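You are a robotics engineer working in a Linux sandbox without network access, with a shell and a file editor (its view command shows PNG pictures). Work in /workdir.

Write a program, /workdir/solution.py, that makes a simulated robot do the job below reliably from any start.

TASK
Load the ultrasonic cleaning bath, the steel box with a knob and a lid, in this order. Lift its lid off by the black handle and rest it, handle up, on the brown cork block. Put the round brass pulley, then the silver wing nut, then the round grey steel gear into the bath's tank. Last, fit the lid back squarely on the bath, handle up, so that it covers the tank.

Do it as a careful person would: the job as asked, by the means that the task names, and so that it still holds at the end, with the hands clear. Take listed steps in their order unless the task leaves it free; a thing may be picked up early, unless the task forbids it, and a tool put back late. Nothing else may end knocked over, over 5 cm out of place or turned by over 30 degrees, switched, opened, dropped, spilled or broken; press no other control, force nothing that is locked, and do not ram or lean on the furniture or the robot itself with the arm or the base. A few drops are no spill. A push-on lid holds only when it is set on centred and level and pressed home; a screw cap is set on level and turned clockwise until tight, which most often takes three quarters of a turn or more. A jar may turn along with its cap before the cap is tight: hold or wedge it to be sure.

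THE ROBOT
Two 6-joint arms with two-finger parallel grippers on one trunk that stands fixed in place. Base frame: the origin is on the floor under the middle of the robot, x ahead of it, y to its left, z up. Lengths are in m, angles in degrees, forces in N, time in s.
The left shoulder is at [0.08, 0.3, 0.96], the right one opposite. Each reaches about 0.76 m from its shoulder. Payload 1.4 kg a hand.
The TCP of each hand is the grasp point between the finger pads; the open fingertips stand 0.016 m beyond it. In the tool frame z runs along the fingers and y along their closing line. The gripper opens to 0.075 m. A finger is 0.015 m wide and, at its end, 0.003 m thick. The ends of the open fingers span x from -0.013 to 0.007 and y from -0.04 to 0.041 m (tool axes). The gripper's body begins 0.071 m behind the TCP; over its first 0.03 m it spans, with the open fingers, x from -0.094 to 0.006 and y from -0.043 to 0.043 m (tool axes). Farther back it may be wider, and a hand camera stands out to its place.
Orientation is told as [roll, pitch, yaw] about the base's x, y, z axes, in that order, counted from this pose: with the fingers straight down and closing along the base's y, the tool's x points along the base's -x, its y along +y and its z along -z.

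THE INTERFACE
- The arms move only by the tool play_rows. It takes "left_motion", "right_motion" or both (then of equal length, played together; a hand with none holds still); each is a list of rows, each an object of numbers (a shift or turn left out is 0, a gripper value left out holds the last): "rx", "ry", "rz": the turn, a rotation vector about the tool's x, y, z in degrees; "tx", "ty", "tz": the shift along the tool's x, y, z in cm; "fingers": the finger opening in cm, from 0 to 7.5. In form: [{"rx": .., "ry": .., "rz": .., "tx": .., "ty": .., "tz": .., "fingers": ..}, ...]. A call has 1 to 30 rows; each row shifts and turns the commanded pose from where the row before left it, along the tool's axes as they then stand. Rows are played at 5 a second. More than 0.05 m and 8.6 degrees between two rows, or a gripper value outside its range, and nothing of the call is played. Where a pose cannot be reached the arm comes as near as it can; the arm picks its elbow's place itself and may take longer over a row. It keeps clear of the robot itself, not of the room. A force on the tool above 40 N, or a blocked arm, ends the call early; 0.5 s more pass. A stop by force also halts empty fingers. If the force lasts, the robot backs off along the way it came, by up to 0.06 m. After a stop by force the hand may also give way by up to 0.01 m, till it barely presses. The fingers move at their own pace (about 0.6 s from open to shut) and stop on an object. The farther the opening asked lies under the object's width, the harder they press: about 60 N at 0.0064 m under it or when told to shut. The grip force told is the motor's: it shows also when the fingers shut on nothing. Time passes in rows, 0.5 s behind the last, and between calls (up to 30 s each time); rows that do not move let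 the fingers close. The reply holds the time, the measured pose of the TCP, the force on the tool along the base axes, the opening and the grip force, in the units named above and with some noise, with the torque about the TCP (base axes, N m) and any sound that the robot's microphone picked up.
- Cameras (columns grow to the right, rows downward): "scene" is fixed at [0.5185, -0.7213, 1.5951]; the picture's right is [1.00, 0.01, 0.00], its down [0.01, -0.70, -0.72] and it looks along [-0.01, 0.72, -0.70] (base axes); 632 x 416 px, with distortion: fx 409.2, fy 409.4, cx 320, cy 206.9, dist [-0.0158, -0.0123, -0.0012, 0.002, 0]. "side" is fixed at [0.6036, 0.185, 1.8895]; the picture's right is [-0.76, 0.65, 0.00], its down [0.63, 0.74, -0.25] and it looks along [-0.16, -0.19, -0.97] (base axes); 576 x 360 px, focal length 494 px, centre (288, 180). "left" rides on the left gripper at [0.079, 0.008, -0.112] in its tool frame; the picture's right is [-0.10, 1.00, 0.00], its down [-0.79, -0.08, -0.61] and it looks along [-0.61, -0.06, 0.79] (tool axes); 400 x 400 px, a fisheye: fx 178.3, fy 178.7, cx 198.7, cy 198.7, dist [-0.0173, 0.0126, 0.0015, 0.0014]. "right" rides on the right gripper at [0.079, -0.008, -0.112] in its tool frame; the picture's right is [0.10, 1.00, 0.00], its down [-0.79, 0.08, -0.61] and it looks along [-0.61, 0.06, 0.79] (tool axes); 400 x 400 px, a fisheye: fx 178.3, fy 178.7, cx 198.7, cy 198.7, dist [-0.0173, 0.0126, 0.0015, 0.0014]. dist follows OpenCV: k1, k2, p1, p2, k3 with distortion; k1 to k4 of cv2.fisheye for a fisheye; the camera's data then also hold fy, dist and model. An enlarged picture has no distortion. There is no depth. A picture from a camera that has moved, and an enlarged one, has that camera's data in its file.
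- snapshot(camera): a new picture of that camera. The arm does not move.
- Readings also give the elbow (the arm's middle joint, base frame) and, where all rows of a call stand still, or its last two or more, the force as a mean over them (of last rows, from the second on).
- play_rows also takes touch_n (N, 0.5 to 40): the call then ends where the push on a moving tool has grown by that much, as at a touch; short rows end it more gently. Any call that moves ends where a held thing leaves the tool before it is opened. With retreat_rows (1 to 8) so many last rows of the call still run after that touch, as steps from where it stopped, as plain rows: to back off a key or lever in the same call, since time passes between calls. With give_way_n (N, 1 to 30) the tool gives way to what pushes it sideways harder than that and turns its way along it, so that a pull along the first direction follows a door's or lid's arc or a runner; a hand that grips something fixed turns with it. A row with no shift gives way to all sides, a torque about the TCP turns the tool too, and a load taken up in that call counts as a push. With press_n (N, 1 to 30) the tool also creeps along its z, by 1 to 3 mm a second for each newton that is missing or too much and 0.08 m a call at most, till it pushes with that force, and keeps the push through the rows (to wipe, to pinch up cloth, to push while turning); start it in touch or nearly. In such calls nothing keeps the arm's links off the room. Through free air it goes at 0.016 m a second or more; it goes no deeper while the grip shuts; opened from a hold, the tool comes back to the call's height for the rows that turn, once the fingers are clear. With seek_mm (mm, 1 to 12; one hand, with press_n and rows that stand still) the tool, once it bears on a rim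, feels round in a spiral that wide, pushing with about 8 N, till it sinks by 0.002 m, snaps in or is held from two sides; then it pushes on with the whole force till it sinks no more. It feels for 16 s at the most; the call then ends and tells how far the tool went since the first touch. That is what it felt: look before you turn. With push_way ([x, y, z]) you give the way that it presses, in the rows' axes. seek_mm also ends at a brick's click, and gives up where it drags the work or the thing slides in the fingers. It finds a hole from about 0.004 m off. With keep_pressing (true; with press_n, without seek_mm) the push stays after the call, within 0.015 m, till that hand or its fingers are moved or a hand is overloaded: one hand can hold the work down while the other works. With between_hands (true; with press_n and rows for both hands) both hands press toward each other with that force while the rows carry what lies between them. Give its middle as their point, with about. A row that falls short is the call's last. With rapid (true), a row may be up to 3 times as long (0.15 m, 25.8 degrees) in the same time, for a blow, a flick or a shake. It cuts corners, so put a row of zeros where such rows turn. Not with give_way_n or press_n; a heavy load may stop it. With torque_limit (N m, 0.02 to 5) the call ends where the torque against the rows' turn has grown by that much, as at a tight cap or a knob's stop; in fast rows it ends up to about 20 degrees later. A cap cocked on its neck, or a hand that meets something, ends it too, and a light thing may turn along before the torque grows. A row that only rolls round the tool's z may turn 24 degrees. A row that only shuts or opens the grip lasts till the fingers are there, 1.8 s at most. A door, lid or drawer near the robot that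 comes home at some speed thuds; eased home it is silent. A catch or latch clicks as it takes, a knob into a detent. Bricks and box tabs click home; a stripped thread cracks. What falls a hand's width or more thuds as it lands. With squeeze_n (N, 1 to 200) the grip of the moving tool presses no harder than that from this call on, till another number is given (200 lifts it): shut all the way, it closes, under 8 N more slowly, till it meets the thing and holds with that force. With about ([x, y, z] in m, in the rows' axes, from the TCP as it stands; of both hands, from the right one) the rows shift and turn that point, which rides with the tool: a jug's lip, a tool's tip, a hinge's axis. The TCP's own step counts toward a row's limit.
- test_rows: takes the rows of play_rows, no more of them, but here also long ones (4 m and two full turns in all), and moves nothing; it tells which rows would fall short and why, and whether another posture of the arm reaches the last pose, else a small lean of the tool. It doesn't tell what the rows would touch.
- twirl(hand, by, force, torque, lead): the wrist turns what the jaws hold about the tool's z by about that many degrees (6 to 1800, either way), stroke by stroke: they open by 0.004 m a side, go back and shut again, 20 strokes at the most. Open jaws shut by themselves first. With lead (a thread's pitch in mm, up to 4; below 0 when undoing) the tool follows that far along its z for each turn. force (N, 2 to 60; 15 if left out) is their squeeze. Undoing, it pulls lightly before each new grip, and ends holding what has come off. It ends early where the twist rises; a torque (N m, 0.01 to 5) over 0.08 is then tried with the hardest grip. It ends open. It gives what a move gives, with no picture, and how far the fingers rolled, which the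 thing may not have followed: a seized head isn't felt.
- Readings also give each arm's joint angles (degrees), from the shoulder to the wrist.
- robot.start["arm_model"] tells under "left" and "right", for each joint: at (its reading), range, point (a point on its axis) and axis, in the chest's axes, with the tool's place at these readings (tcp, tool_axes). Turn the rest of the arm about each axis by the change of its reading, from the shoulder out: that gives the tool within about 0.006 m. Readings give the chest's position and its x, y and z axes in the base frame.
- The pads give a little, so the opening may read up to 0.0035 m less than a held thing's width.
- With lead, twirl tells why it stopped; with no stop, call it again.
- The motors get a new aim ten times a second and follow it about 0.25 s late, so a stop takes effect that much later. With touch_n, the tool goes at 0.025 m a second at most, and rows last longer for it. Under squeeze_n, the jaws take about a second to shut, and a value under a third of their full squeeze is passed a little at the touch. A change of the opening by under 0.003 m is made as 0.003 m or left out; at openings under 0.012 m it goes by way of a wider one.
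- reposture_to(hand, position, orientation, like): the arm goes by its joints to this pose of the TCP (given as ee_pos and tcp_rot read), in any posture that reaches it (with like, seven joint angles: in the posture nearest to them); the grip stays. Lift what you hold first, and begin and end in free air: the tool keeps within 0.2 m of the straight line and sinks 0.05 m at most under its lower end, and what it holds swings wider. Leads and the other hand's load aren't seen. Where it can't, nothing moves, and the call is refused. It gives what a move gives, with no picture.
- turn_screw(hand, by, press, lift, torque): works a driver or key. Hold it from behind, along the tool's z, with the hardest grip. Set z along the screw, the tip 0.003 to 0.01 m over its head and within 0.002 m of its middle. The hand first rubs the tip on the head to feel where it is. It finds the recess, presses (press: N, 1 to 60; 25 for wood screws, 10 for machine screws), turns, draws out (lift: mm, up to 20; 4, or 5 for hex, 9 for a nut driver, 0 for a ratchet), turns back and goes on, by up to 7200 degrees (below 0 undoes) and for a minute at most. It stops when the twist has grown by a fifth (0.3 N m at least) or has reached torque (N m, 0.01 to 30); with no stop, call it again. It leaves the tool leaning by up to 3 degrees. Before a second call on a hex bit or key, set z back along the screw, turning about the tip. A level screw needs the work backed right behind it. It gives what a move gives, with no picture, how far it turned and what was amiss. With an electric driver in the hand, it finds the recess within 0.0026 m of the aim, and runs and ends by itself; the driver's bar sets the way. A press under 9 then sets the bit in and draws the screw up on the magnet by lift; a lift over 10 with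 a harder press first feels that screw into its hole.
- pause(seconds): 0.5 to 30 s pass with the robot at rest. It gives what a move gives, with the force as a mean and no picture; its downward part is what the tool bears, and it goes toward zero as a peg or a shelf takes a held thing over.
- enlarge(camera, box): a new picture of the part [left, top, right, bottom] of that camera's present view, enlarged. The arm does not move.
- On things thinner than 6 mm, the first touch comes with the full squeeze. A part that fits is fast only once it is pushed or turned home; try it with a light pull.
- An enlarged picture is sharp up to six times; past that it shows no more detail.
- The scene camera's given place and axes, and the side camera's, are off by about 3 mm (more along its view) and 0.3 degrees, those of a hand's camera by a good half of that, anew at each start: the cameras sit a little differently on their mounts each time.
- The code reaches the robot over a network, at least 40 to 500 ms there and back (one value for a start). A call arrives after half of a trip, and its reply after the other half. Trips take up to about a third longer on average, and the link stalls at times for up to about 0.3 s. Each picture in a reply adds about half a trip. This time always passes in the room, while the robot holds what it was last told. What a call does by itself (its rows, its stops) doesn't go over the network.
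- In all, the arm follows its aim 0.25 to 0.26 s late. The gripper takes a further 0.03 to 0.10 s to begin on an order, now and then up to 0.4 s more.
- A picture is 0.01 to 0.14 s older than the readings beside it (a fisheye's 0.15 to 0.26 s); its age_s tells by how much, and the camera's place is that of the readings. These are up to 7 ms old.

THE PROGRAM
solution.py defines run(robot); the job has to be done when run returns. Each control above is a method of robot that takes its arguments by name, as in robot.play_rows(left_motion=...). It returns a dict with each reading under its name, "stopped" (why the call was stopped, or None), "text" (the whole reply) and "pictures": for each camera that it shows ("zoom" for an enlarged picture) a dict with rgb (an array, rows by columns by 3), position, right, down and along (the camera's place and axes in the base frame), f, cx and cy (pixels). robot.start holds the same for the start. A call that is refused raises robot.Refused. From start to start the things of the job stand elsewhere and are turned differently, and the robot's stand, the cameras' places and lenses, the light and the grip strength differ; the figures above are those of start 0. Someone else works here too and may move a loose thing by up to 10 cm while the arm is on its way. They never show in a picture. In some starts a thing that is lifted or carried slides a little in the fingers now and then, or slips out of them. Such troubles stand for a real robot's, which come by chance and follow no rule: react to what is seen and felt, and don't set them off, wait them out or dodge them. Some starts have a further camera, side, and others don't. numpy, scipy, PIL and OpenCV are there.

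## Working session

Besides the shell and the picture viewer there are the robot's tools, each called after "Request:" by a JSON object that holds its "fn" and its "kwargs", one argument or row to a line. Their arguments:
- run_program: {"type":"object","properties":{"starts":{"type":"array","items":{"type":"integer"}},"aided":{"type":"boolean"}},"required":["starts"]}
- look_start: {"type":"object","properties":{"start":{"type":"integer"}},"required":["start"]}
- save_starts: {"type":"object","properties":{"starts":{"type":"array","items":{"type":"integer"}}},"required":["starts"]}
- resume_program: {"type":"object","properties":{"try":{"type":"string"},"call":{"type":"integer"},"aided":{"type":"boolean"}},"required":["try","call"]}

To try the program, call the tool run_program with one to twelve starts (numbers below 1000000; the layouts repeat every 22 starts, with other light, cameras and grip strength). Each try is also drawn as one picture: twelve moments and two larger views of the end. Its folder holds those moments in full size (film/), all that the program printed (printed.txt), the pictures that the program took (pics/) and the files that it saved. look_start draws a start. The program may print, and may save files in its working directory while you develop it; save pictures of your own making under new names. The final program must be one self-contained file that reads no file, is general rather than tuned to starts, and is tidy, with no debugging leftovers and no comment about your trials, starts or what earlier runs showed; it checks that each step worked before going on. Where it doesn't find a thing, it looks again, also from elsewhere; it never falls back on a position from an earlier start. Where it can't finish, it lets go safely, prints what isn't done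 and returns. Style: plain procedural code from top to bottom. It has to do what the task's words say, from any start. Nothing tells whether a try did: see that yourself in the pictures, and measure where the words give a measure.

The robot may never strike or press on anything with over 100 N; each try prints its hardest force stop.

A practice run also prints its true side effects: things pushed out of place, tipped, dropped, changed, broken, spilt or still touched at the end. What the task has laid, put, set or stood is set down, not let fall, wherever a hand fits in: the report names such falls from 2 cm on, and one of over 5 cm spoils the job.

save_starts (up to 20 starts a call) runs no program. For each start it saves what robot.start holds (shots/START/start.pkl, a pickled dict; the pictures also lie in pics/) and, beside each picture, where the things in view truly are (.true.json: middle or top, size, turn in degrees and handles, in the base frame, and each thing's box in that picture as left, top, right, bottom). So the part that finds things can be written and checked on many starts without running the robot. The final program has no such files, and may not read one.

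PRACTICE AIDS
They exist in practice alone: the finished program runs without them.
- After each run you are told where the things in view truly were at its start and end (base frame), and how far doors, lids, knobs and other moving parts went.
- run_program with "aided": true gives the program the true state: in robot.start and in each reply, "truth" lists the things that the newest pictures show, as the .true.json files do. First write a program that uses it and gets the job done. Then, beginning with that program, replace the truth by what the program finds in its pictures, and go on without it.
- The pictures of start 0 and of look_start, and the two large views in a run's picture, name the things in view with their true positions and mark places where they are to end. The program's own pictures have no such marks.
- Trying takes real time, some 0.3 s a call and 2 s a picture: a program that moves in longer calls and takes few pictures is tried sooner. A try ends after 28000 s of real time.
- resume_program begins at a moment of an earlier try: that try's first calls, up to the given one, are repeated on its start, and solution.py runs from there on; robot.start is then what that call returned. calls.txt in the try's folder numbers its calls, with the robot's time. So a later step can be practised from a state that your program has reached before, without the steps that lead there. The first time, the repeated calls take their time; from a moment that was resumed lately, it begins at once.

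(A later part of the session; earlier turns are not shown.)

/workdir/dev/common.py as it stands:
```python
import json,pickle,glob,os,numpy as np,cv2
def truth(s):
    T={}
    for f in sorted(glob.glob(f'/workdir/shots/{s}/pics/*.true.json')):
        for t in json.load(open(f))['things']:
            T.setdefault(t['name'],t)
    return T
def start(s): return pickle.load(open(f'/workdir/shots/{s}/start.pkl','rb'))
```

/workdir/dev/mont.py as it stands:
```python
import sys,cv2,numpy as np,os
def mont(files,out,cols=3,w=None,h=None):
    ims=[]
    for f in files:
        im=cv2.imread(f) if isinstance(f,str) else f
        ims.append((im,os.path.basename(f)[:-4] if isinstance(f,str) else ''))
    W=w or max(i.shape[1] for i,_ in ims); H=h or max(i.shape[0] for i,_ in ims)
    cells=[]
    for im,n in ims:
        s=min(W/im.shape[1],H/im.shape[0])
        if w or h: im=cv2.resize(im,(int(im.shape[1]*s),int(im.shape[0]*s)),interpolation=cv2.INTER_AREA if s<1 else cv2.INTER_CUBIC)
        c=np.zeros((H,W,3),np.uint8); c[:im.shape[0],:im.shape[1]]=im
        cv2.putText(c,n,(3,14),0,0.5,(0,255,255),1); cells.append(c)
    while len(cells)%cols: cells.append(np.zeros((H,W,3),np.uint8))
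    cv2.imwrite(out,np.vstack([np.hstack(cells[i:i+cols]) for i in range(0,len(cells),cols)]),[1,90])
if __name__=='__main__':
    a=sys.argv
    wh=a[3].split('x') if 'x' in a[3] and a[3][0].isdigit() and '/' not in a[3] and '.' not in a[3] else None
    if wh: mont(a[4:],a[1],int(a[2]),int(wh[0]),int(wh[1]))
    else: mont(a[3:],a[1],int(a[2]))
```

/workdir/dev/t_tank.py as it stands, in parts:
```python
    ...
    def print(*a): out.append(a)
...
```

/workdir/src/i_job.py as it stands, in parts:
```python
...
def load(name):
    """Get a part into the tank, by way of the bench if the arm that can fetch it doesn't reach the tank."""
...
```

Request:
{"fn": "run_program", "kwargs": {
  "starts": [100,101,102,103,104,105,106,107,108,109,110,111]
}}

```text
start 100: the program ran to its end; ended at 621 s after 273 calls; force stops 0; side effects: none; picture: runs/021_start100/film.png
truly, at the start (base frame, m): bath lid middle [0.54, 0.01, 0.976], turned -90.0 degrees; sanding block middle [0.473, 0.219, 0.795], turned -39.0 degrees; brass pulley middle [0.583, -0.264, 0.79], turned 66.0 degrees; wing nut middle [0.441, -0.308, 0.79], turned -9.0 degrees; steel gear middle [0.534, -0.335, 0.789], turned -158.0 degrees; ultrasonic bath middle [0.552, 0.01, 0.87], turned -90.0 degrees; ultrasonic bath power button middle [0.462, -0.085, 0.806], slid to -0.0 (shut 0.0, open 0.002); ultrasonic bath timer knob middle [0.456, -0.024, 0.812], turned to 0.0 degrees (shut 0.0, open 270.0); large screwdriver middle [0.544, 0.593, 0.792], turned -112.0 degrees; bath plug middle [0.652, -0.144, 0.8], turned -85.0 degrees; digital scale tare button middle [0.709, -0.28, 0.799], slid to -0.0 (shut 0.0, open 0.002); t-handle key middle [0.595, 0.535, 0.784], turned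 -35.0 degrees; bath cord middle [0.646, -0.095, 0.794]; sheet offcut middle [0.696, 0.455, 0.781], turned -90.0 degrees; aluminium bar middle [0.745, 0.289, 0.791], turned 87.0 degrees; brass bar middle [0.745, 0.246, 0.791], turned 86.0 degrees
truly, at the end (base frame, m): bath lid middle [0.545, 0.009, 0.976], turned -90.0 degrees; sanding block middle [0.473, 0.219, 0.795], turned -39.0 degrees; brass pulley middle [0.568, 0.095, 0.85], turned 136.0 degrees; wing nut middle [0.597, -0.072, 0.85], turned 86.0 degrees; steel gear middle [0.575, -0.072, 0.853], turned -65.0 degrees; ultrasonic bath middle [0.552, 0.01, 0.87], turned -90.0 degrees; large screwdriver middle [0.544, 0.593, 0.792], turned -112.0 degrees
truly, parts that move: ultrasonic bath power button slides from 0 (shut) to 2 (open) mm: -0 at the start, -0 to -0 on the way, -0 at the end; ultrasonic bath timer knob turns from 0 (shut) to 270 (open) degrees: 0 at the start, 0 to 0 on the way, 0 at the end; digital scale tare button slides from 0 (shut) to 2 (open) mm: -0 at the start, -0 to -0 on the way, -0 at the end; feed handwheel turns from 0 (shut) to 360 (open) degrees: 0 at the start, 0 to 0 on the way, 0 at the end; tailstock handwheel turns from 0 (shut) to 360 (open) degrees: -0 at the start, -0 to -0 on the way, -0 at the end; drill lever turns from 0 (shut) to 72 (open) degrees: -0 at the start, -0 to -0 on the way, -0 at the end; drill switch turns from 0 (shut) to 24 (open) degrees: 0 at the start, 0 to 0 on the way, 0 at the end; drill quill slides from 0 (shut) to 36 (open) mm: -0 at the start, -0 to -0 on the way, -0 at the end
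Done.

start 101: the program ran to its end; ended at 650 s after 292 calls; force stops 0; side effects: none; picture: runs/021_start101/film.png
truly, at the start (base frame, m): bath lid middle [0.59, 0.01, 0.976], turned -90.0 degrees; sanding block middle [0.569, 0.275, 0.795], turned 155.0 degrees; brass pulley middle [0.7, -0.286, 0.79], turned 17.0 degrees; wing nut middle [0.476, -0.247, 0.79], turned -72.0 degrees; steel gear middle [0.536, -0.275, 0.789], turned 178.0 degrees; ultrasonic bath middle [0.602, 0.01, 0.87], turned -90.0 degrees; ultrasonic bath power button middle [0.512, -0.085, 0.806], slid to -0.0 (shut 0.0, open 0.002); ultrasonic bath timer knob middle [0.506, -0.024, 0.812], turned to 0.0 degrees (shut 0.0, open 270.0); large screwdriver middle [0.594, 0.593, 0.792], turned -112.0 degrees; bath plug middle [0.702, -0.144, 0.8], turned -85.0 degrees; t-handle key middle [0.645, 0.535, 0.784], turned -35.0 degrees; bath cord middle [0.696, -0.095, 0.794]; digital scale tare button middle [0.759, -0.28, 0.799], slid to -0.0 (shut 0.0, open 0.002); sheet offcut middle [0.746, 0.455, 0.781], turned -90.0 degrees; small screwdriver middle [0.589, 0.656, 0.786], turned -128.0 degrees; aluminium bar middle [0.795, 0.289, 0.791], turned 87.0 degrees
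truly, at the end (base frame, m): bath lid middle [0.591, 0.01, 0.976], turned -90.0 degrees; sanding block middle [0.569, 0.275, 0.795], turned 155.0 degrees; brass pulley middle [0.636, 0.083, 0.85], turned 61.0 degrees; wing nut middle [0.643, 0.061, 0.85], turned -168.0 degrees; steel gear middle [0.638, -0.066, 0.849], turned -97.0 degrees; ultrasonic bath middle [0.602, 0.01, 0.87], turned -90.0 degrees; feed handwheel middle [0.512, 0.73, 0.815], turned to 0.0 degrees (shut 0.0, open 360.0)
truly, parts that move: ultrasonic bath power button slides from 0 (shut) to 2 (open) mm: -0 at the start, -0 to -0 on the way, -0 at the end; ultrasonic bath timer knob turns from 0 (shut) to 270 (open) degrees: 0 at the start, 0 to 0 on the way, 0 at the end; digital scale tare button slides from 0 (shut) to 2 (open) mm: -0 at the start, -0 to -0 on the way, -0 at the end; feed handwheel turns from 0 (shut) to 360 (open) degrees: 0 at the start, 0 to 0 on the way, 0 at the end; tailstock handwheel turns from 0 (shut) to 360 (open) degrees: -0 at the start, -0 to -0 on the way, -0 at the end; drill lever turns from 0 (shut) to 72 (open) degrees: -0 at the start, -0 to -0 on the way, -0 at the end; drill switch turns from 0 (shut) to 24 (open) degrees: 0 at the start, 0 to 0 on the way, 0 at the end; table clamp screw turns from 0 (shut) to 360 (open) degrees: 0 at the start, 0 to 0 on the way, 0 at the end
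Done.

start 102: the program ran to its end; ended at 747 s after 288 calls; force stops 0; side effects: none; picture: runs/021_start102/film.png
truly, at the start (base frame, m): bath lid middle [0.59, 0.01, 0.976], turned -90.0 degrees; sanding block middle [0.509, 0.331, 0.795], turned 47.0 degrees; brass pulley middle [0.69, -0.24, 0.79], turned 154.0 degrees; wing nut middle [0.478, -0.253, 0.79], turned 50.0 degrees; steel gear middle [0.576, -0.299, 0.789], turned -97.0 degrees; ultrasonic bath middle [0.602, 0.01, 0.87], turned -90.0 degrees; ultrasonic bath power button middle [0.512, -0.085, 0.806], slid to -0.0 (shut 0.0, open 0.002); ultrasonic bath timer knob middle [0.506, -0.024, 0.812], turned to 0.0 degrees (shut 0.0, open 270.0); large screwdriver middle [0.594, 0.593, 0.792], turned -112.0 degrees; bath plug middle [0.702, -0.144, 0.8], turned -85.0 degrees; t-handle key middle [0.645, 0.535, 0.784], turned -35.0 degrees; digital scale tare button middle [0.759, -0.28, 0.799], slid to -0.0 (shut 0.0, open 0.002); bath cord middle [0.696, -0.095, 0.794]; sheet offcut middle [0.746, 0.455, 0.781], turned -90.0 degrees; small screwdriver middle [0.589, 0.656, 0.786], turned -128.0 degrees; aluminium bar middle [0.795, 0.289, 0.791], turned 87.0 degrees
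truly, at the end (base frame, m): bath lid middle [0.593, 0.009, 0.976], turned -90.0 degrees; sanding block middle [0.509, 0.331, 0.795], turned 47.0 degrees; brass pulley middle [0.631, 0.1, 0.85], turned -121.0 degrees; steel gear middle [0.618, 0.073, 0.857], turned -21.0 degrees; ultrasonic bath middle [0.602, 0.01, 0.87], turned -90.0 degrees
truly, parts that move: ultrasonic bath power button slides from 0 (shut) to 2 (open) mm: -0 at the start, -0 to -0 on the way, -0 at the end; ultrasonic bath timer knob turns from 0 (shut) to 270 (open) degrees: 0 at the start, 0 to 0 on the way, 0 at the end; digital scale tare button slides from 0 (shut) to 2 (open) mm: -0 at the start, -0 to -0 on the way, -0 at the end; feed handwheel turns from 0 (shut) to 360 (open) degrees: 0 at the start, 0 to 0 on the way, 0 at the end; tailstock handwheel turns from 0 (shut) to 360 (open) degrees: -0 at the start, -0 to -0 on the way, -0 at the end; drill lever turns from 0 (shut) to 72 (open) degrees: -0 at the start, -0 to -0 on the way, -0 at the end; drill switch turns from 0 (shut) to 24 (open) degrees: 0 at the start, 0 to 0 on the way, 0 at the end; drill quill slides from 0 (shut) to 36 (open) mm: -0 at the start, -0 to -0 on the way, -0 at the end
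Done.

start 103: the program ran to its end; ended at 602 s after 269 calls; force stops 0; side effects: none; picture: runs/021_start103/film.png
truly, at the start (base frame, m): bath lid middle [0.54, -0.04, 0.976], turned -90.0 degrees; sanding block middle [0.523, 0.247, 0.795], turned -93.0 degrees; brass pulley middle [0.64, -0.375, 0.79], turned -101.0 degrees; wing nut middle [0.424, -0.199, 0.79], turned -96.0 degrees; steel gear middle [0.459, -0.352, 0.789], turned -177.0 degrees; ultrasonic bath middle [0.552, -0.04, 0.87], turned -90.0 degrees; ultrasonic bath power button middle [0.462, -0.135, 0.806], slid to -0.0 (shut 0.0, open 0.002); ultrasonic bath timer knob middle [0.456, -0.074, 0.812], turned to 0.0 degrees (shut 0.0, open 270.0); large screwdriver middle [0.544, 0.543, 0.792], turned -112.0 degrees; bath plug middle [0.652, -0.194, 0.8], turned -85.0 degrees; t-handle key middle [0.595, 0.485, 0.784], turned -35.0 degrees; bath cord middle [0.646, -0.145, 0.794]; digital scale tare button middle [0.709, -0.33, 0.799], slid to -0.0 (shut 0.0, open 0.002); sheet offcut middle [0.696, 0.405, 0.781], turned -90.0 degrees; small screwdriver middle [0.539, 0.606, 0.786], turned -128.0 degrees; black lever middle [0.605, 0.552, 0.787], turned -162.0 degrees
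truly, at the end (base frame, m): bath lid middle [0.543, -0.04, 0.976], turned -90.0 degrees; sanding block middle [0.523, 0.247, 0.795], turned -93.0 degrees; brass pulley middle [0.573, -0.119, 0.85], turned -2.0 degrees; ultrasonic bath middle [0.552, -0.04, 0.87], turned -90.0 degrees; feed handwheel middle [0.462, 0.68, 0.815], turned to 0.0 degrees (shut 0.0, open 360.0); tailstock handwheel middle [0.526, 0.662, 0.883], turned to -0.0 degrees (shut 0.0, open 360.0); cross slide handwheel middle [0.384, 0.803, 0.827], turned to -0.0 degrees (shut 0.0, open 360.0); large screwdriver middle [0.544, 0.543, 0.792], turned -112.0 degrees; small screwdriver middle [0.539, 0.606, 0.786], turned -128.0 degrees; cross slide middle [0.472, 0.793, 0.849], slid to -0.0 (shut -0.022, open 0.009); live centre middle [0.526, 0.756, 0.885], turned to 0.0 degrees (shut 0.0, open 360.0)
truly, parts that move: ultrasonic bath power button slides from 0 (shut) to 2 (open) mm: -0 at the start, -0 to -0 on the way, -0 at the end; ultrasonic bath timer knob turns from 0 (shut) to 270 (open) degrees: 0 at the start, 0 to 0 on the way, 0 at the end; digital scale tare button slides from 0 (shut) to 2 (open) mm: -0 at the start, -0 to -0 on the way, -0 at the end; feed handwheel turns from 0 (shut) to 360 (open) degrees: 0 at the start, 0 to 0 on the way, 0 at the end; tailstock handwheel turns from 0 (shut) to 360 (open) degrees: -0 at the start, -0 to -0 on the way, -0 at the end; cross slide handwheel turns from 0 (shut) to 360 (open) degrees: -0 at the start, -0 to -0 on the way, -0 at the end; cross slide slides from -22 (shut) to 9 (open) mm: -0 at the start, -0 to -0 on the way, -0 at the end; live centre turns from 0 (shut) to 360 (open) degrees: 0 at the start, 0 to 0 on the way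, 0 at the end
Done.

start 104: the program ran to its end; ended at 643 s after 275 calls; force stops 0; side effects: none; picture: runs/021_start104/film.png
truly, at the start (base frame, m): bath lid middle [0.54, -0.09, 0.976], turned -90.0 degrees; sanding block middle [0.457, 0.199, 0.795], turned 16.0 degrees; brass pulley middle [0.621, -0.494, 0.79], turned -59.0 degrees; wing nut middle [0.505, -0.285, 0.79], turned -71.0 degrees; steel gear middle [0.53, -0.442, 0.789], turned -16.0 degrees; ultrasonic bath middle [0.552, -0.09, 0.87], turned -90.0 degrees; ultrasonic bath power button middle [0.462, -0.185, 0.806], slid to -0.0 (shut 0.0, open 0.002); ultrasonic bath timer knob middle [0.456, -0.124, 0.812], turned to 0.0 degrees (shut 0.0, open 270.0); large screwdriver middle [0.544, 0.493, 0.792], turned -112.0 degrees; bath plug middle [0.652, -0.244, 0.8], turned -85.0 degrees; t-handle key middle [0.595, 0.435, 0.784], turned -35.0 degrees; bath cord middle [0.646, -0.195, 0.794]; small screwdriver middle [0.539, 0.556, 0.786], turned -128.0 degrees; black lever middle [0.605, 0.502, 0.787], turned -162.0 degrees; sheet offcut middle [0.696, 0.355, 0.781], turned -90.0 degrees; digital scale tare button middle [0.709, -0.38, 0.799], slid to -0.0 (shut 0.0, open 0.002)
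truly, at the end (base frame, m): bath lid middle [0.542, -0.091, 0.976], turned -90.0 degrees; sanding block middle [0.458, 0.199, 0.795], turned 16.0 degrees; brass pulley middle [0.563, -0.062, 0.85], turned -129.0 degrees; steel gear middle [0.58, -0.131, 0.849], turned 81.0 degrees; ultrasonic bath middle [0.552, -0.09, 0.87], turned -90.0 degrees; feed handwheel middle [0.462, 0.63, 0.815], turned to 0.0 degrees (shut 0.0, open 360.0); cross slide handwheel middle [0.384, 0.753, 0.827], turned to -0.0 degrees (shut 0.0, open 360.0); tailstock handwheel middle [0.526, 0.612, 0.883], turned to -0.0 degrees (shut 0.0, open 360.0); cross slide middle [0.472, 0.743, 0.849], slid to -0.0 (shut -0.022, open 0.009); large screwdriver middle [0.544, 0.493, 0.792], turned -112.0 degrees; small screwdriver middle [0.539, 0.556, 0.786], turned -128.0 degrees; paper strip middle [0.44, 0.764, 0.788], its own corners [[0.433, 0.878, 0.788], [0.433, 0.651, 0.788], [0.446, 0.651, 0.788], [0.446, 0.878, 0.788]], 100% lying open; half-turned bar middle [0.526, 0.777, 0.885], turned 86.0 degrees
truly, parts that move: ultrasonic bath power button slides from 0 (shut) to 2 (open) mm: -0 at the start, -0 to -0 on the way, -0 at the end; ultrasonic bath timer knob turns from 0 (shut) to 270 (open) degrees: 0 at the start, 0 to 0 on the way, 0 at the end; digital scale tare button slides from 0 (shut) to 2 (open) mm: -0 at the start, -0 to -0 on the way, -0 at the end; feed handwheel turns from 0 (shut) to 360 (open) degrees: 0 at the start, 0 to 0 on the way, 0 at the end; cross slide handwheel turns from 0 (shut) to 360 (open) degrees: -0 at the start, -0 to -0 on the way, -0 at the end; tailstock handwheel turns from 0 (shut) to 360 (open) degrees: -0 at the start, -0 to -0 on the way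, -0 at the end; cross slide slides from -22 (shut) to 9 (open) mm: -0 at the start, -0 to -0 on the way, -0 at the end; lathe carriage slides from -66 (shut) to 18 (open) mm: 0 at the start, 0 to 0 on the way, 0 at the end
Done.

start 105: the program ran to its end; ended at 618 s after 248 calls; force stops 0; side effects: none; picture: runs/021_start105/film.png
truly, at the start (base frame, m): bath lid middle [0.59, 0.01, 0.976], turned -90.0 degrees; sanding block middle [0.562, 0.303, 0.795], turned -134.0 degrees; brass pulley middle [0.693, -0.209, 0.79], turned -165.0 degrees; wing nut middle [0.548, -0.309, 0.79], turned -52.0 degrees; steel gear middle [0.696, -0.313, 0.789], turned -15.0 degrees; ultrasonic bath middle [0.602, 0.01, 0.87], turned -90.0 degrees; ultrasonic bath power button middle [0.512, -0.085, 0.806], slid to -0.0 (shut 0.0, open 0.002); ultrasonic bath timer knob middle [0.506, -0.024, 0.812], turned to 0.0 degrees (shut 0.0, open 270.0); large screwdriver middle [0.594, 0.593, 0.792], turned -112.0 degrees; bath plug middle [0.702, -0.144, 0.8], turned -85.0 degrees; t-handle key middle [0.645, 0.535, 0.784], turned -35.0 degrees; digital scale tare button middle [0.759, -0.28, 0.799], slid to -0.0 (shut 0.0, open 0.002); bath cord middle [0.696, -0.095, 0.794]; sheet offcut middle [0.746, 0.455, 0.781], turned -90.0 degrees; small screwdriver middle [0.589, 0.656, 0.786], turned -128.0 degrees; black lever middle [0.655, 0.602, 0.787], turned -162.0 degrees
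truly, at the end (base frame, m): bath lid middle [0.594, 0.009, 0.976], turned -90.0 degrees; sanding block middle [0.562, 0.303, 0.795], turned -134.0 degrees; brass pulley middle [0.617, 0.083, 0.85], turned -97.0 degrees; wing nut middle [0.64, 0.023, 0.85], turned -83.0 degrees; steel gear middle [0.632, -0.07, 0.849], turned 65.0 degrees; ultrasonic bath middle [0.602, 0.01, 0.87], turned -90.0 degrees; feed handwheel middle [0.512, 0.73, 0.815], turned to 0.0 degrees (shut 0.0, open 360.0)
truly, parts that move: ultrasonic bath power button slides from 0 (shut) to 2 (open) mm: -0 at the start, -0 to -0 on the way, -0 at the end; ultrasonic bath timer knob turns from 0 (shut) to 270 (open) degrees: 0 at the start, 0 to 0 on the way, 0 at the end; digital scale tare button slides from 0 (shut) to 2 (open) mm: -0 at the start, -0 to -0 on the way, -0 at the end; feed handwheel turns from 0 (shut) to 360 (open) degrees: 0 at the start, 0 to 0 on the way, 0 at the end; tailstock handwheel turns from 0 (shut) to 360 (open) degrees: -0 at the start, -0 to -0 on the way, -0 at the end; drill lever turns from 0 (shut) to 72 (open) degrees: -0 at the start, -0 to -0 on the way, -0 at the end; drill switch turns from 0 (shut) to 24 (open) degrees: 0 at the start, 0 to 0 on the way, 0 at the end; drill chuck turns from 0 (shut) to 360 (open) degrees: 0 at the start, 0 to 0 on the way, 0 at the end
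Done.

start 106: the program ran to its end; ended at 528 s after 252 calls; force stops 0; side effects: none; picture: runs/021_start106/film.png
truly, at the start (base frame, m): bath lid middle [0.54, -0.04, 0.976], turned -90.0 degrees; sanding block middle [0.462, 0.263, 0.795], turned 172.0 degrees; brass pulley middle [0.505, -0.345, 0.79], turned 58.0 degrees; wing nut middle [0.422, -0.147, 0.79], turned -158.0 degrees; steel gear middle [0.516, -0.265, 0.789], turned -1.0 degrees; ultrasonic bath middle [0.552, -0.04, 0.87], turned -90.0 degrees; ultrasonic bath power button middle [0.462, -0.135, 0.806], slid to -0.0 (shut 0.0, open 0.002); ultrasonic bath timer knob middle [0.456, -0.074, 0.812], turned to 0.0 degrees (shut 0.0, open 270.0); large screwdriver middle [0.544, 0.543, 0.792], turned -112.0 degrees; bath plug middle [0.652, -0.194, 0.8], turned -85.0 degrees; t-handle key middle [0.595, 0.485, 0.784], turned -35.0 degrees; bath cord middle [0.646, -0.145, 0.794]; digital scale tare button middle [0.709, -0.33, 0.799], slid to -0.0 (shut 0.0, open 0.002); sheet offcut middle [0.696, 0.405, 0.781], turned -90.0 degrees; small screwdriver middle [0.539, 0.606, 0.786], turned -128.0 degrees; black lever middle [0.605, 0.552, 0.787], turned -162.0 degrees
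truly, at the end (base frame, m): bath lid middle [0.545, -0.04, 0.976], turned -90.0 degrees; sanding block middle [0.463, 0.263, 0.795], turned 172.0 degrees; brass pulley middle [0.564, -0.115, 0.85], turned -150.0 degrees; steel gear middle [0.553, 0.044, 0.849], turned 100.0 degrees; ultrasonic bath middle [0.552, -0.04, 0.87], turned -90.0 degrees; feed handwheel middle [0.462, 0.68, 0.815], turned to 0.0 degrees (shut 0.0, open 360.0); tailstock handwheel middle [0.526, 0.662, 0.883], turned to -0.0 degrees (shut 0.0, open 360.0); large screwdriver middle [0.544, 0.543, 0.792], turned -112.0 degrees; cross slide handwheel middle [0.384, 0.803, 0.827], turned to -0.0 degrees (shut 0.0, open 360.0); small screwdriver middle [0.539, 0.606, 0.786], turned -128.0 degrees; cross slide middle [0.472, 0.793, 0.849], slid to -0.0 (shut -0.022, open 0.009); lathe carriage middle [0.466, 0.803, 0.825], slid to 0.0 (shut -0.066, open 0.018)
truly, parts that move: ultrasonic bath power button slides from 0 (shut) to 2 (open) mm: -0 at the start, -0 to -0 on the way, -0 at the end; ultrasonic bath timer knob turns from 0 (shut) to 270 (open) degrees: 0 at the start, 0 to 0 on the way, 0 at the end; digital scale tare button slides from 0 (shut) to 2 (open) mm: -0 at the start, -0 to -0 on the way, -0 at the end; feed handwheel turns from 0 (shut) to 360 (open) degrees: 0 at the start, 0 to 0 on the way, 0 at the end; tailstock handwheel turns from 0 (shut) to 360 (open) degrees: -0 at the start, -0 to -0 on the way, -0 at the end; cross slide handwheel turns from 0 (shut) to 360 (open) degrees: -0 at the start, -0 to -0 on the way, -0 at the end; cross slide slides from -22 (shut) to 9 (open) mm: -0 at the start, -0 to -0 on the way, -0 at the end; lathe carriage slides from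 -66 (shut) to 18 (open) mm: 0 at the start, 0 to 0 on the way, 0 at the end
Done.

start 107: the program ran to its end; ended at 609 s after 280 calls; force stops 0; side effects: none; picture: runs/021_start107/film.png
truly, at the start (base frame, m): bath lid middle [0.571, -0.018, 0.976], turned -87.0 degrees; sanding block middle [0.511, 0.286, 0.795], turned 11.0 degrees; brass pulley middle [0.576, -0.337, 0.79], turned -118.0 degrees; wing nut middle [0.479, -0.208, 0.79], turned 44.0 degrees; steel gear middle [0.574, -0.397, 0.789], turned -75.0 degrees; ultrasonic bath middle [0.583, -0.017, 0.87], turned -87.0 degrees; ultrasonic bath power button middle [0.498, -0.116, 0.806], slid to -0.0 (shut 0.0, open 0.002); ultrasonic bath timer knob middle [0.488, -0.056, 0.812], turned to 0.0 degrees (shut 0.0, open 270.0); large screwdriver middle [0.594, 0.543, 0.792], turned -112.0 degrees; bath plug middle [0.701, -0.2, 0.8], turned -93.0 degrees; t-handle key middle [0.645, 0.485, 0.784], turned -35.0 degrees; bath cord middle [0.678, -0.121, 0.807]; small screwdriver middle [0.589, 0.606, 0.786], turned -128.0 degrees; digital scale tare button middle [0.759, -0.33, 0.799], slid to -0.0 (shut 0.0, open 0.002); black lever middle [0.655, 0.552, 0.787], turned -162.0 degrees; sheet offcut middle [0.746, 0.405, 0.781], turned -90.0 degrees
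truly, at the end (base frame, m): bath lid middle [0.574, -0.02, 0.976], turned -86.0 degrees; sanding block middle [0.511, 0.286, 0.795], turned 11.0 degrees; brass pulley middle [0.593, 0.073, 0.85], turned 29.0 degrees; wing nut middle [0.618, 0.004, 0.85], turned -81.0 degrees; steel gear middle [0.615, -0.088, 0.849], turned 24.0 degrees; ultrasonic bath middle [0.583, -0.017, 0.87], turned -87.0 degrees; feed handwheel middle [0.512, 0.68, 0.815], turned to 0.0 degrees (shut 0.0, open 360.0); tailstock handwheel middle [0.576, 0.662, 0.883], turned to -0.0 degrees (shut 0.0, open 360.0); cross slide handwheel middle [0.434, 0.803, 0.827], turned to -0.0 degrees (shut 0.0, open 360.0); large screwdriver middle [0.594, 0.543, 0.792], turned -112.0 degrees
truly, parts that move: ultrasonic bath power button slides from 0 (shut) to 2 (open) mm: -0 at the start, -0 to -0 on the way, -0 at the end; ultrasonic bath timer knob turns from 0 (shut) to 270 (open) degrees: 0 at the start, 0 to 0 on the way, 0 at the end; digital scale tare button slides from 0 (shut) to 2 (open) mm: -0 at the start, -0 to -0 on the way, -0 at the end; feed handwheel turns from 0 (shut) to 360 (open) degrees: 0 at the start, 0 to 0 on the way, 0 at the end; tailstock handwheel turns from 0 (shut) to 360 (open) degrees: -0 at the start, -0 to -0 on the way, -0 at the end; cross slide handwheel turns from 0 (shut) to 360 (open) degrees: -0 at the start, -0 to -0 on the way, -0 at the end; drill lever turns from 0 (shut) to 72 (open) degrees: -0 at the start, -0 to -0 on the way, -0 at the end; drill switch turns from 0 (shut) to 24 (open) degrees: 0 at the start, 0 to 0 on the way, 0 at the end
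Done.

start 108: the program ran to its end; ended at 602 s after 262 calls; force stops 0; side effects: none; picture: runs/021_start108/film.png
truly, at the start (base frame, m): bath lid middle [0.54, -0.09, 0.976], turned -90.0 degrees; sanding block middle [0.492, 0.238, 0.795], turned -144.0 degrees; brass pulley middle [0.573, -0.425, 0.79], turned 95.0 degrees; wing nut middle [0.524, -0.374, 0.79], turned 7.0 degrees; steel gear middle [0.424, -0.356, 0.789], turned 170.0 degrees; ultrasonic bath middle [0.552, -0.09, 0.87], turned -90.0 degrees; ultrasonic bath power button middle [0.462, -0.185, 0.806], slid to -0.0 (shut 0.0, open 0.002); ultrasonic bath timer knob middle [0.456, -0.124, 0.812], turned to 0.0 degrees (shut 0.0, open 270.0); large screwdriver middle [0.544, 0.493, 0.792], turned -112.0 degrees; bath plug middle [0.652, -0.244, 0.8], turned -85.0 degrees; t-handle key middle [0.595, 0.435, 0.784], turned -35.0 degrees; bath cord middle [0.646, -0.195, 0.794]; small screwdriver middle [0.539, 0.556, 0.786], turned -128.0 degrees; black lever middle [0.605, 0.502, 0.787], turned -162.0 degrees; sheet offcut middle [0.696, 0.355, 0.781], turned -90.0 degrees; digital scale tare button middle [0.709, -0.38, 0.799], slid to -0.0 (shut 0.0, open 0.002)
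truly, at the end (base frame, m): bath lid middle [0.542, -0.092, 0.976], turned -89.0 degrees; sanding block middle [0.492, 0.238, 0.795], turned -143.0 degrees; brass pulley middle [0.561, -0.044, 0.85], turned 26.0 degrees; ultrasonic bath middle [0.552, -0.09, 0.87], turned -90.0 degrees; feed handwheel middle [0.462, 0.63, 0.815], turned to 0.0 degrees (shut 0.0, open 360.0); cross slide handwheel middle [0.384, 0.753, 0.827], turned to -0.0 degrees (shut 0.0, open 360.0); tailstock handwheel middle [0.526, 0.612, 0.883], turned to -0.0 degrees (shut 0.0, open 360.0); cross slide middle [0.472, 0.743, 0.849], slid to -0.0 (shut -0.022, open 0.009); large screwdriver middle [0.544, 0.493, 0.792], turned -112.0 degrees; lathe carriage middle [0.466, 0.753, 0.825], slid to 0.0 (shut -0.066, open 0.018); small screwdriver middle [0.539, 0.556, 0.786], turned -128.0 degrees; paper strip middle [0.44, 0.764, 0.788], its own corners [[0.433, 0.878, 0.788], [0.433, 0.651, 0.788], [0.446, 0.651, 0.788], [0.446, 0.878, 0.788]], 100% lying open; half-turned bar middle [0.526, 0.777, 0.885], turned 86.0 degrees
truly, parts that move: ultrasonic bath power button slides from 0 (shut) to 2 (open) mm: -0 at the start, -0 to -0 on the way, -0 at the end; ultrasonic bath timer knob turns from 0 (shut) to 270 (open) degrees: 0 at the start, 0 to 0 on the way, 0 at the end; digital scale tare button slides from 0 (shut) to 2 (open) mm: -0 at the start, -0 to -0 on the way, -0 at the end; feed handwheel turns from 0 (shut) to 360 (open) degrees: 0 at the start, 0 to 0 on the way, 0 at the end; cross slide handwheel turns from 0 (shut) to 360 (open) degrees: -0 at the start, -0 to -0 on the way, -0 at the end; tailstock handwheel turns from 0 (shut) to 360 (open) degrees: -0 at the start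, -0 to -0 on the way, -0 at the end; cross slide slides from -22 (shut) to 9 (open) mm: -0 at the start, -0 to -0 on the way, -0 at the end; lathe carriage slides from -66 (shut) to 18 (open) mm: 0 at the start, 0 to 0 on the way, 0 at the end
Done.

start 109: the program ran to its end; ended at 598 s after 277 calls; force stops 0; side effects: none; picture: runs/021_start109/film.png
truly, at the start (base frame, m): bath lid middle [0.54, -0.04, 0.976], turned -90.0 degrees; sanding block middle [0.464, 0.165, 0.795], turned -91.0 degrees; brass pulley middle [0.612, -0.366, 0.79], turned 33.0 degrees; wing nut middle [0.441, -0.383, 0.79], turned 179.0 degrees; steel gear middle [0.427, -0.285, 0.789], turned -87.0 degrees; ultrasonic bath middle [0.552, -0.04, 0.87], turned -90.0 degrees; ultrasonic bath power button middle [0.462, -0.135, 0.806], slid to -0.0 (shut 0.0, open 0.002); ultrasonic bath timer knob middle [0.456, -0.074, 0.812], turned to 0.0 degrees (shut 0.0, open 270.0); large screwdriver middle [0.544, 0.543, 0.792], turned -112.0 degrees; bath plug middle [0.652, -0.194, 0.8], turned -85.0 degrees; t-handle key middle [0.595, 0.485, 0.784], turned -35.0 degrees; bath cord middle [0.646, -0.145, 0.794]; digital scale tare button middle [0.709, -0.33, 0.799], slid to -0.0 (shut 0.0, open 0.002); sheet offcut middle [0.696, 0.405, 0.781], turned -90.0 degrees; small screwdriver middle [0.539, 0.606, 0.786], turned -128.0 degrees; black lever middle [0.605, 0.552, 0.787], turned -162.0 degrees
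truly, at the end (base frame, m): bath lid middle [0.544, -0.041, 0.976], turned -90.0 degrees; sanding block middle [0.464, 0.165, 0.795], turned -91.0 degrees; brass pulley middle [0.572, -0.115, 0.85], turned 124.0 degrees; steel gear middle [0.559, 0.046, 0.849], turned -33.0 degrees; ultrasonic bath middle [0.552, -0.04, 0.87], turned -90.0 degrees
truly, parts that move: ultrasonic bath power button slides from 0 (shut) to 2 (open) mm: -0 at the start, -0 to -0 on the way, -0 at the end; ultrasonic bath timer knob turns from 0 (shut) to 270 (open) degrees: 0 at the start, 0 to 0 on the way, 0 at the end; digital scale tare button slides from 0 (shut) to 2 (open) mm: -0 at the start, -0 to -0 on the way, -0 at the end; feed handwheel turns from 0 (shut) to 360 (open) degrees: 0 at the start, 0 to 0 on the way, 0 at the end; tailstock handwheel turns from 0 (shut) to 360 (open) degrees: -0 at the start, -0 to -0 on the way, -0 at the end; drill lever turns from 0 (shut) to 72 (open) degrees: -0 at the start, -0 to -0 on the way, -0 at the end; drill switch turns from 0 (shut) to 24 (open) degrees: 0 at the start, 0 to 0 on the way, 0 at the end; drill quill slides from 0 (shut) to 36 (open) mm: -0 at the start, -0 to -0 on the way, -0 at the end
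Done.

start 110: the program ran to its end; ended at 665 s after 294 calls; force stops 0; side effects: none; picture: runs/021_start110/film.png
truly, at the start (base frame, m): bath lid middle [0.59, 0.01, 0.976], turned -90.0 degrees; sanding block middle [0.541, 0.22, 0.795], turned -99.0 degrees; brass pulley middle [0.63, -0.264, 0.79], turned 68.0 degrees; wing nut middle [0.533, -0.197, 0.79], turned -122.0 degrees; steel gear middle [0.606, -0.343, 0.789], turned -12.0 degrees; ultrasonic bath middle [0.602, 0.01, 0.87], turned -90.0 degrees; ultrasonic bath power button middle [0.512, -0.085, 0.806], slid to -0.0 (shut 0.0, open 0.002); ultrasonic bath timer knob middle [0.506, -0.024, 0.812], turned to 0.0 degrees (shut 0.0, open 270.0); large screwdriver middle [0.594, 0.593, 0.792], turned -112.0 degrees; bath plug middle [0.702, -0.144, 0.8], turned -85.0 degrees; t-handle key middle [0.645, 0.535, 0.784], turned -35.0 degrees; bath cord middle [0.696, -0.095, 0.794]; sheet offcut middle [0.746, 0.455, 0.781], turned -90.0 degrees; small screwdriver middle [0.589, 0.656, 0.786], turned -128.0 degrees; black lever middle [0.655, 0.602, 0.787], turned -162.0 degrees; aluminium bar middle [0.795, 0.289, 0.791], turned 87.0 degrees
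truly, at the end (base frame, m): bath lid middle [0.592, 0.009, 0.976], turned -90.0 degrees; sanding block middle [0.541, 0.22, 0.795], turned -99.0 degrees; brass pulley middle [0.632, 0.1, 0.85], turned 173.0 degrees; wing nut middle [0.637, 0.023, 0.851], turned 112.0 degrees; steel gear middle [0.614, 0.071, 0.856], turned 25.0 degrees; ultrasonic bath middle [0.602, 0.01, 0.87], turned -90.0 degrees; feed handwheel middle [0.512, 0.73, 0.815], turned to 0.0 degrees (shut 0.0, open 360.0); tailstock handwheel middle [0.576, 0.712, 0.883], turned to -0.0 degrees (shut 0.0, open 360.0)
truly, parts that move: ultrasonic bath power button slides from 0 (shut) to 2 (open) mm: -0 at the start, -0 to -0 on the way, -0 at the end; ultrasonic bath timer knob turns from 0 (shut) to 270 (open) degrees: 0 at the start, 0 to 0 on the way, 0 at the end; feed handwheel turns from 0 (shut) to 360 (open) degrees: 0 at the start, 0 to 0 on the way, 0 at the end; tailstock handwheel turns from 0 (shut) to 360 (open) degrees: -0 at the start, -0 to -0 on the way, -0 at the end; drill lever turns from 0 (shut) to 72 (open) degrees: -0 at the start, -0 to -0 on the way, -0 at the end; drill switch turns from 0 (shut) to 24 (open) degrees: 0 at the start, 0 to 0 on the way, 0 at the end; drill quill slides from 0 (shut) to 36 (open) mm: -0 at the start, -0 to -0 on the way, -0 at the end; table clamp screw turns from 0 (shut) to 360 (open) degrees: 0 at the start, 0 to 0 on the way, 0 at the end
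Done.

start 111: the program ran to its end; ended at 601 s after 273 calls; force stops 0; side effects: none; picture: runs/021_start111/film.png
truly, at the start (base frame, m): bath lid middle [0.54, 0.01, 0.976], turned -90.0 degrees; sanding block middle [0.508, 0.255, 0.795], turned 136.0 degrees; brass pulley middle [0.551, -0.342, 0.79], turned -29.0 degrees; wing nut middle [0.54, -0.291, 0.79], turned -143.0 degrees; steel gear middle [0.617, -0.321, 0.789], turned 79.0 degrees; ultrasonic bath middle [0.552, 0.01, 0.87], turned -90.0 degrees; ultrasonic bath power button middle [0.462, -0.085, 0.806], slid to -0.0 (shut 0.0, open 0.002); ultrasonic bath timer knob middle [0.456, -0.024, 0.812], turned to 0.0 degrees (shut 0.0, open 270.0); bath plug middle [0.652, -0.144, 0.8], turned -85.0 degrees; large screwdriver middle [0.544, 0.593, 0.792], turned -112.0 degrees; digital scale tare button middle [0.709, -0.28, 0.799], slid to -0.0 (shut 0.0, open 0.002); t-handle key middle [0.595, 0.535, 0.784], turned -35.0 degrees; bath cord middle [0.646, -0.095, 0.794]; sheet offcut middle [0.696, 0.455, 0.781], turned -90.0 degrees; aluminium bar middle [0.745, 0.289, 0.791], turned 87.0 degrees; brass bar middle [0.745, 0.246, 0.791], turned 86.0 degrees
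truly, at the end (base frame, m): bath lid middle [0.544, 0.009, 0.976], turned -90.0 degrees; sanding block middle [0.508, 0.255, 0.795], turned 136.0 degrees; brass pulley middle [0.574, -0.067, 0.85], turned 130.0 degrees; wing nut middle [0.564, 0.088, 0.851], turned -84.0 degrees; steel gear middle [0.563, -0.038, 0.857], turned 169.0 degrees; ultrasonic bath middle [0.552, 0.01, 0.87], turned -90.0 degrees
truly, parts that move: ultrasonic bath power button slides from 0 (shut) to 2 (open) mm: -0 at the start, -0 to -0 on the way, -0 at the end; ultrasonic bath timer knob turns from 0 (shut) to 270 (open) degrees: 0 at the start, 0 to 0 on the way, 0 at the end; digital scale tare button slides from 0 (shut) to 2 (open) mm: -0 at the start, -0 to -0 on the way, -0 at the end; feed handwheel turns from 0 (shut) to 360 (open) degrees: 0 at the start, 0 to 0 on the way, 0 at the end; tailstock handwheel turns from 0 (shut) to 360 (open) degrees: -0 at the start, -0 to -0 on the way, -0 at the end; drill lever turns from 0 (shut) to 72 (open) degrees: -0 at the start, -0 to -0 on the way, -0 at the end; drill switch turns from 0 (shut) to 24 (open) degrees: 0 at the start, 0 to 0 on the way, 0 at the end; drill quill slides from 0 (shut) to 36 (open) mm: -0 at the start, -0 to -0 on the way, -0 at the end
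Done.
```

```bash
cd /workdir && ls runs/021_start103 runs/021_start103/film && ls runs/021_start103/pics | tr '\n' ' ' && cat dev/lib.py | head -60; cmp <(python3 - <<'EOF'
import glob
src=''.join(open(f).read() for f in sorted(glob.glob('/workdir/src/[a-w]_*.py')))
print(''.join(l for l in src.splitlines(True) if not l.rstrip().endswith('# DEV')),end='')
EOF
) solution.py && echo "solution.py is the final build"
```

```text
runs/021_start103:
calls.txt
film
film.png
pics
printed.txt
solution.py

runs/021_start103/film:
00_0s.png
01_24s.png
02_50s.png
03_83s.png
04_110s.png
05_148s.png
06_192s.png
07_243s.png
08_311s.png
09_408s.png
10_513s.png
11_602s.png
000_left.json 000_left.png 000_right.json 000_right.png 000_scene.json 000_scene.png 000_side.json 000_side.png 001_scene.json 001_scene.png 002_side.json 002_side.png 006_zoom.json 006_zoom.png 010_left.json 010_left.png 013_left.json 013_left.png 015_left.json 015_left.png 018_left.json 018_left.png 021_left.json 021_left.png 023_left.json 023_left.png 026_left.json 026_left.png 028_left.json 028_left.png 029_zoom.json 029_zoom.png 031_zoom.json 031_zoom.png 033_left.json 033_left.png 043_left.json 043_left.png 074_left.json 074_left.png 078_zoom.json 078_zoom.png 079_zoom.json 079_zoom.png 081_zoom.json 081_zoom.png 085_right.json 085_right.png 087_right.json 087_right.png 090_right.json 090_right.png 092_right.json 092_right.png 095_right.json 095_right.png 097_right.json 097_right.png 100_right.json 100_right.png 102_right.json 102_right.png 106_zoom.json 106_zoom.png 108_right.json 108_right.png 109_zoom.json 109_zoom.png 113_zoom.json 113_zoom.png 130_zoom.json 130_zoom.png 131_right.json 131_right.png 154_zoom.json 154_zoom.png 159_zoom.json 159_zoom.png 161_right.json 161_right.png 162_zoom.json 162_zoom.png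 167_zoom.json 167_zoom.png 185_zoom.json 185_zoom.png 186_right.json 186_right.png 209_zoom.json 209_zoom.png 212_zoom.json 212_zoom.png 215_right.json 215_right.png 216_zoom.json 216_zoom.png 219_zoom.json 219_zoom.png 232_zoom.json 232_zoom.png 233_right.json 233_right.png 250_zoom.json 250_zoom.png 254_zoom.json 254_zoom.png 256_left.json 256_left.png 261_left.json 261_left.png 286_zoom.json 286_zoom.png 291_left.json 291_left.png 313_zoom.json 313_zoom.png import sys,pickle,time,glob,json; sys.path.insert(0,'/workdir/dev')
from common import *
from mont import mont
for f in sorted(glob.glob('/workdir/src/[a-w]_*.py')): exec(compile(open(f).read(),f,'exec'))
np.set_printoptions(linewidth=220,suppress=True,precision=1)
def prep(pic):
    return dict(pic,position=np.array(pic['position']),axes=np.array([pic['right'],pic['down'],pic['along']]).T,hidden=np.zeros(pic['rgb'].shape[:2],bool))
def draw(pic,pts,col=(0,0,255),im=None,k=1):
    if im is None: im=cv2.resize(pic['rgb'][:,:,::-1],None,fx=k,fy=k,interpolation=cv2.INTER_CUBIC)
    for u,v in (project(pic,pts)+0.5)*k-0.5: cv2.circle(im,(int(round(u)),int(round(v))),1,col,-1)
    return im
def pics(run):
    if not str(run).startswith('runs') : run=sorted(glob.glob(f'/workdir/runs/{run}*'))[-1]
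    P=[p for p in pickle.load(open(run+'/pics.pkl','rb')) if 'jpg' in p]
    for p in P:
        p['rgb']=cv2.imdecode(p['jpg'],1); h,w=p['rgb'].shape[:2]; p['hidden']=np.unpackbits(p['hidden'])[:h*w].reshape(h,w)>0
    return P
def label(im,t):
    im=np.ascontiguousarray(im); cv2.putText(im,str(t),(4,14),0,0.5,(0,255,255),1); return im
def sheet(P,cols=4,w=400,h=400,lid=False,out='/workdir/dev/o.jpg'):
    ims=[]
    for p in P:
        im=p['rgb'][:,:,::-1].copy()
        if lid and 'lid' in p['things']: draw(p,place(LID[:,:3],*poses(p['things']['lid'])),im=im)
        ims.append(label(im,f"{p['call']} {p['camera']}"))
    mont(ims,out,cols,w,h)
solution.py is the final build
```

View /workdir/runs/021_start103/film.png

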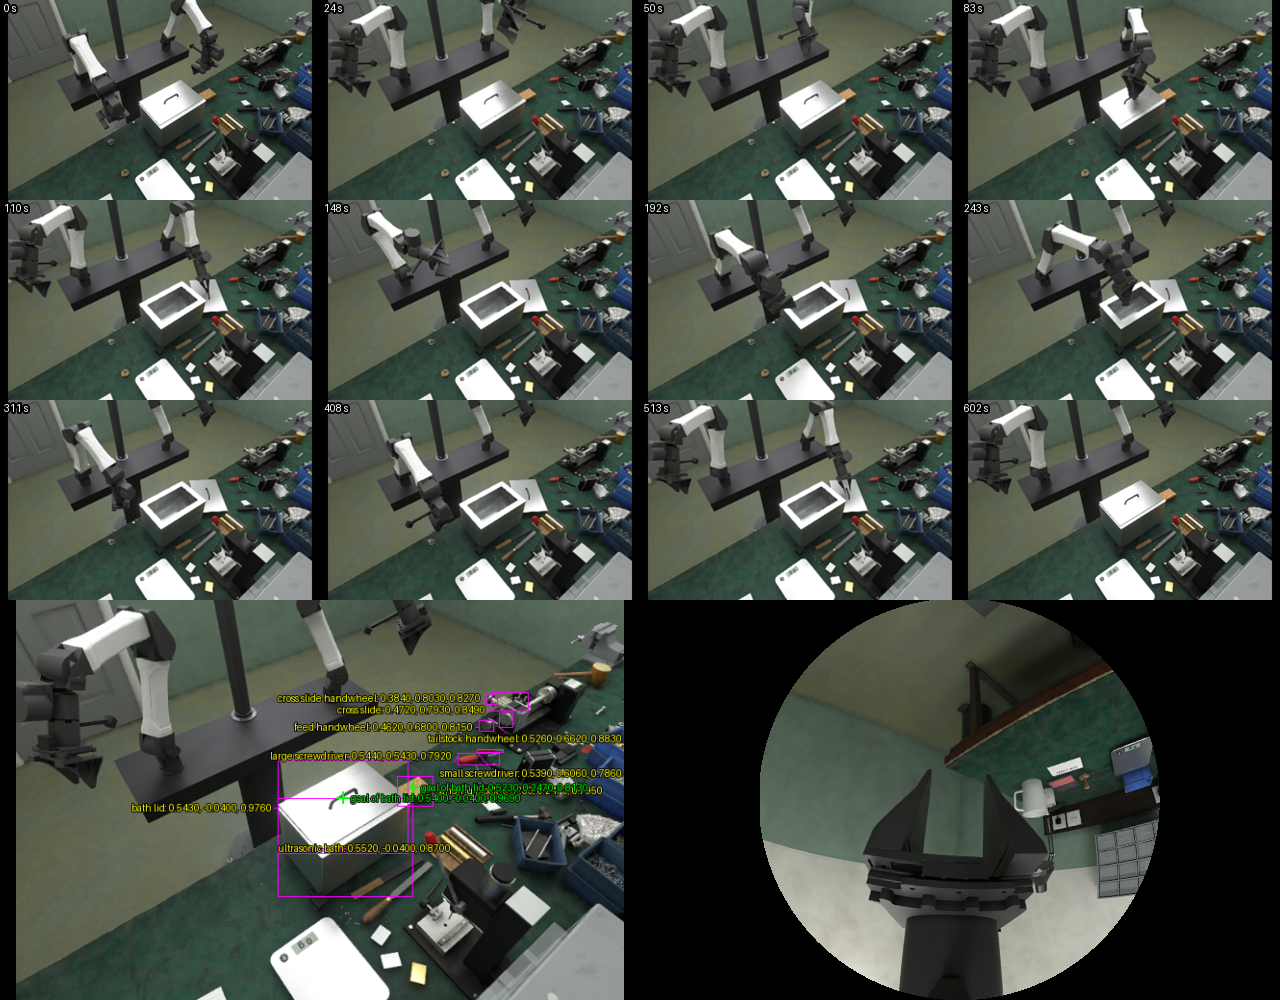

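```bash
cd /workdir && cat > dev/tanks.py <<'EOF'
import sys,glob,json,cv2,numpy as np
sys.path.insert(0,'/workdir/dev')
from mont import mont
ims=[]
for run in sorted(glob.glob(f'/workdir/runs/{sys.argv[1]}_*')):
    fixed=[np.array(json.load(open(f))['position']) for f in glob.glob(run+'/pics/000_s*.json')]
    z=[f for f in sorted(glob.glob(run+'/pics/*_zoom.json')) if min(np.linalg.norm(json.load(open(f))['position']-p) for p in fixed)>0.05]
    im=cv2.imread(z[-1].replace('.json','.png'))
    im=(255*(im/255.)**0.75).astype(np.uint8)
    s=min(420/im.shape[1],320/im.shape[0]); im=cv2.resize(im,None,fx=s,fy=s,interpolation=cv2.INTER_AREA)
    cv2.putText(im,run.split('_')[-1],(4,18),0,0.6,(0,0,255),2); ims.append(im)
mont(ims,'/workdir/dev/o.jpg',4,420,320)
EOF
python3 dev/tanks.py 021
```

```text
(no output)
```

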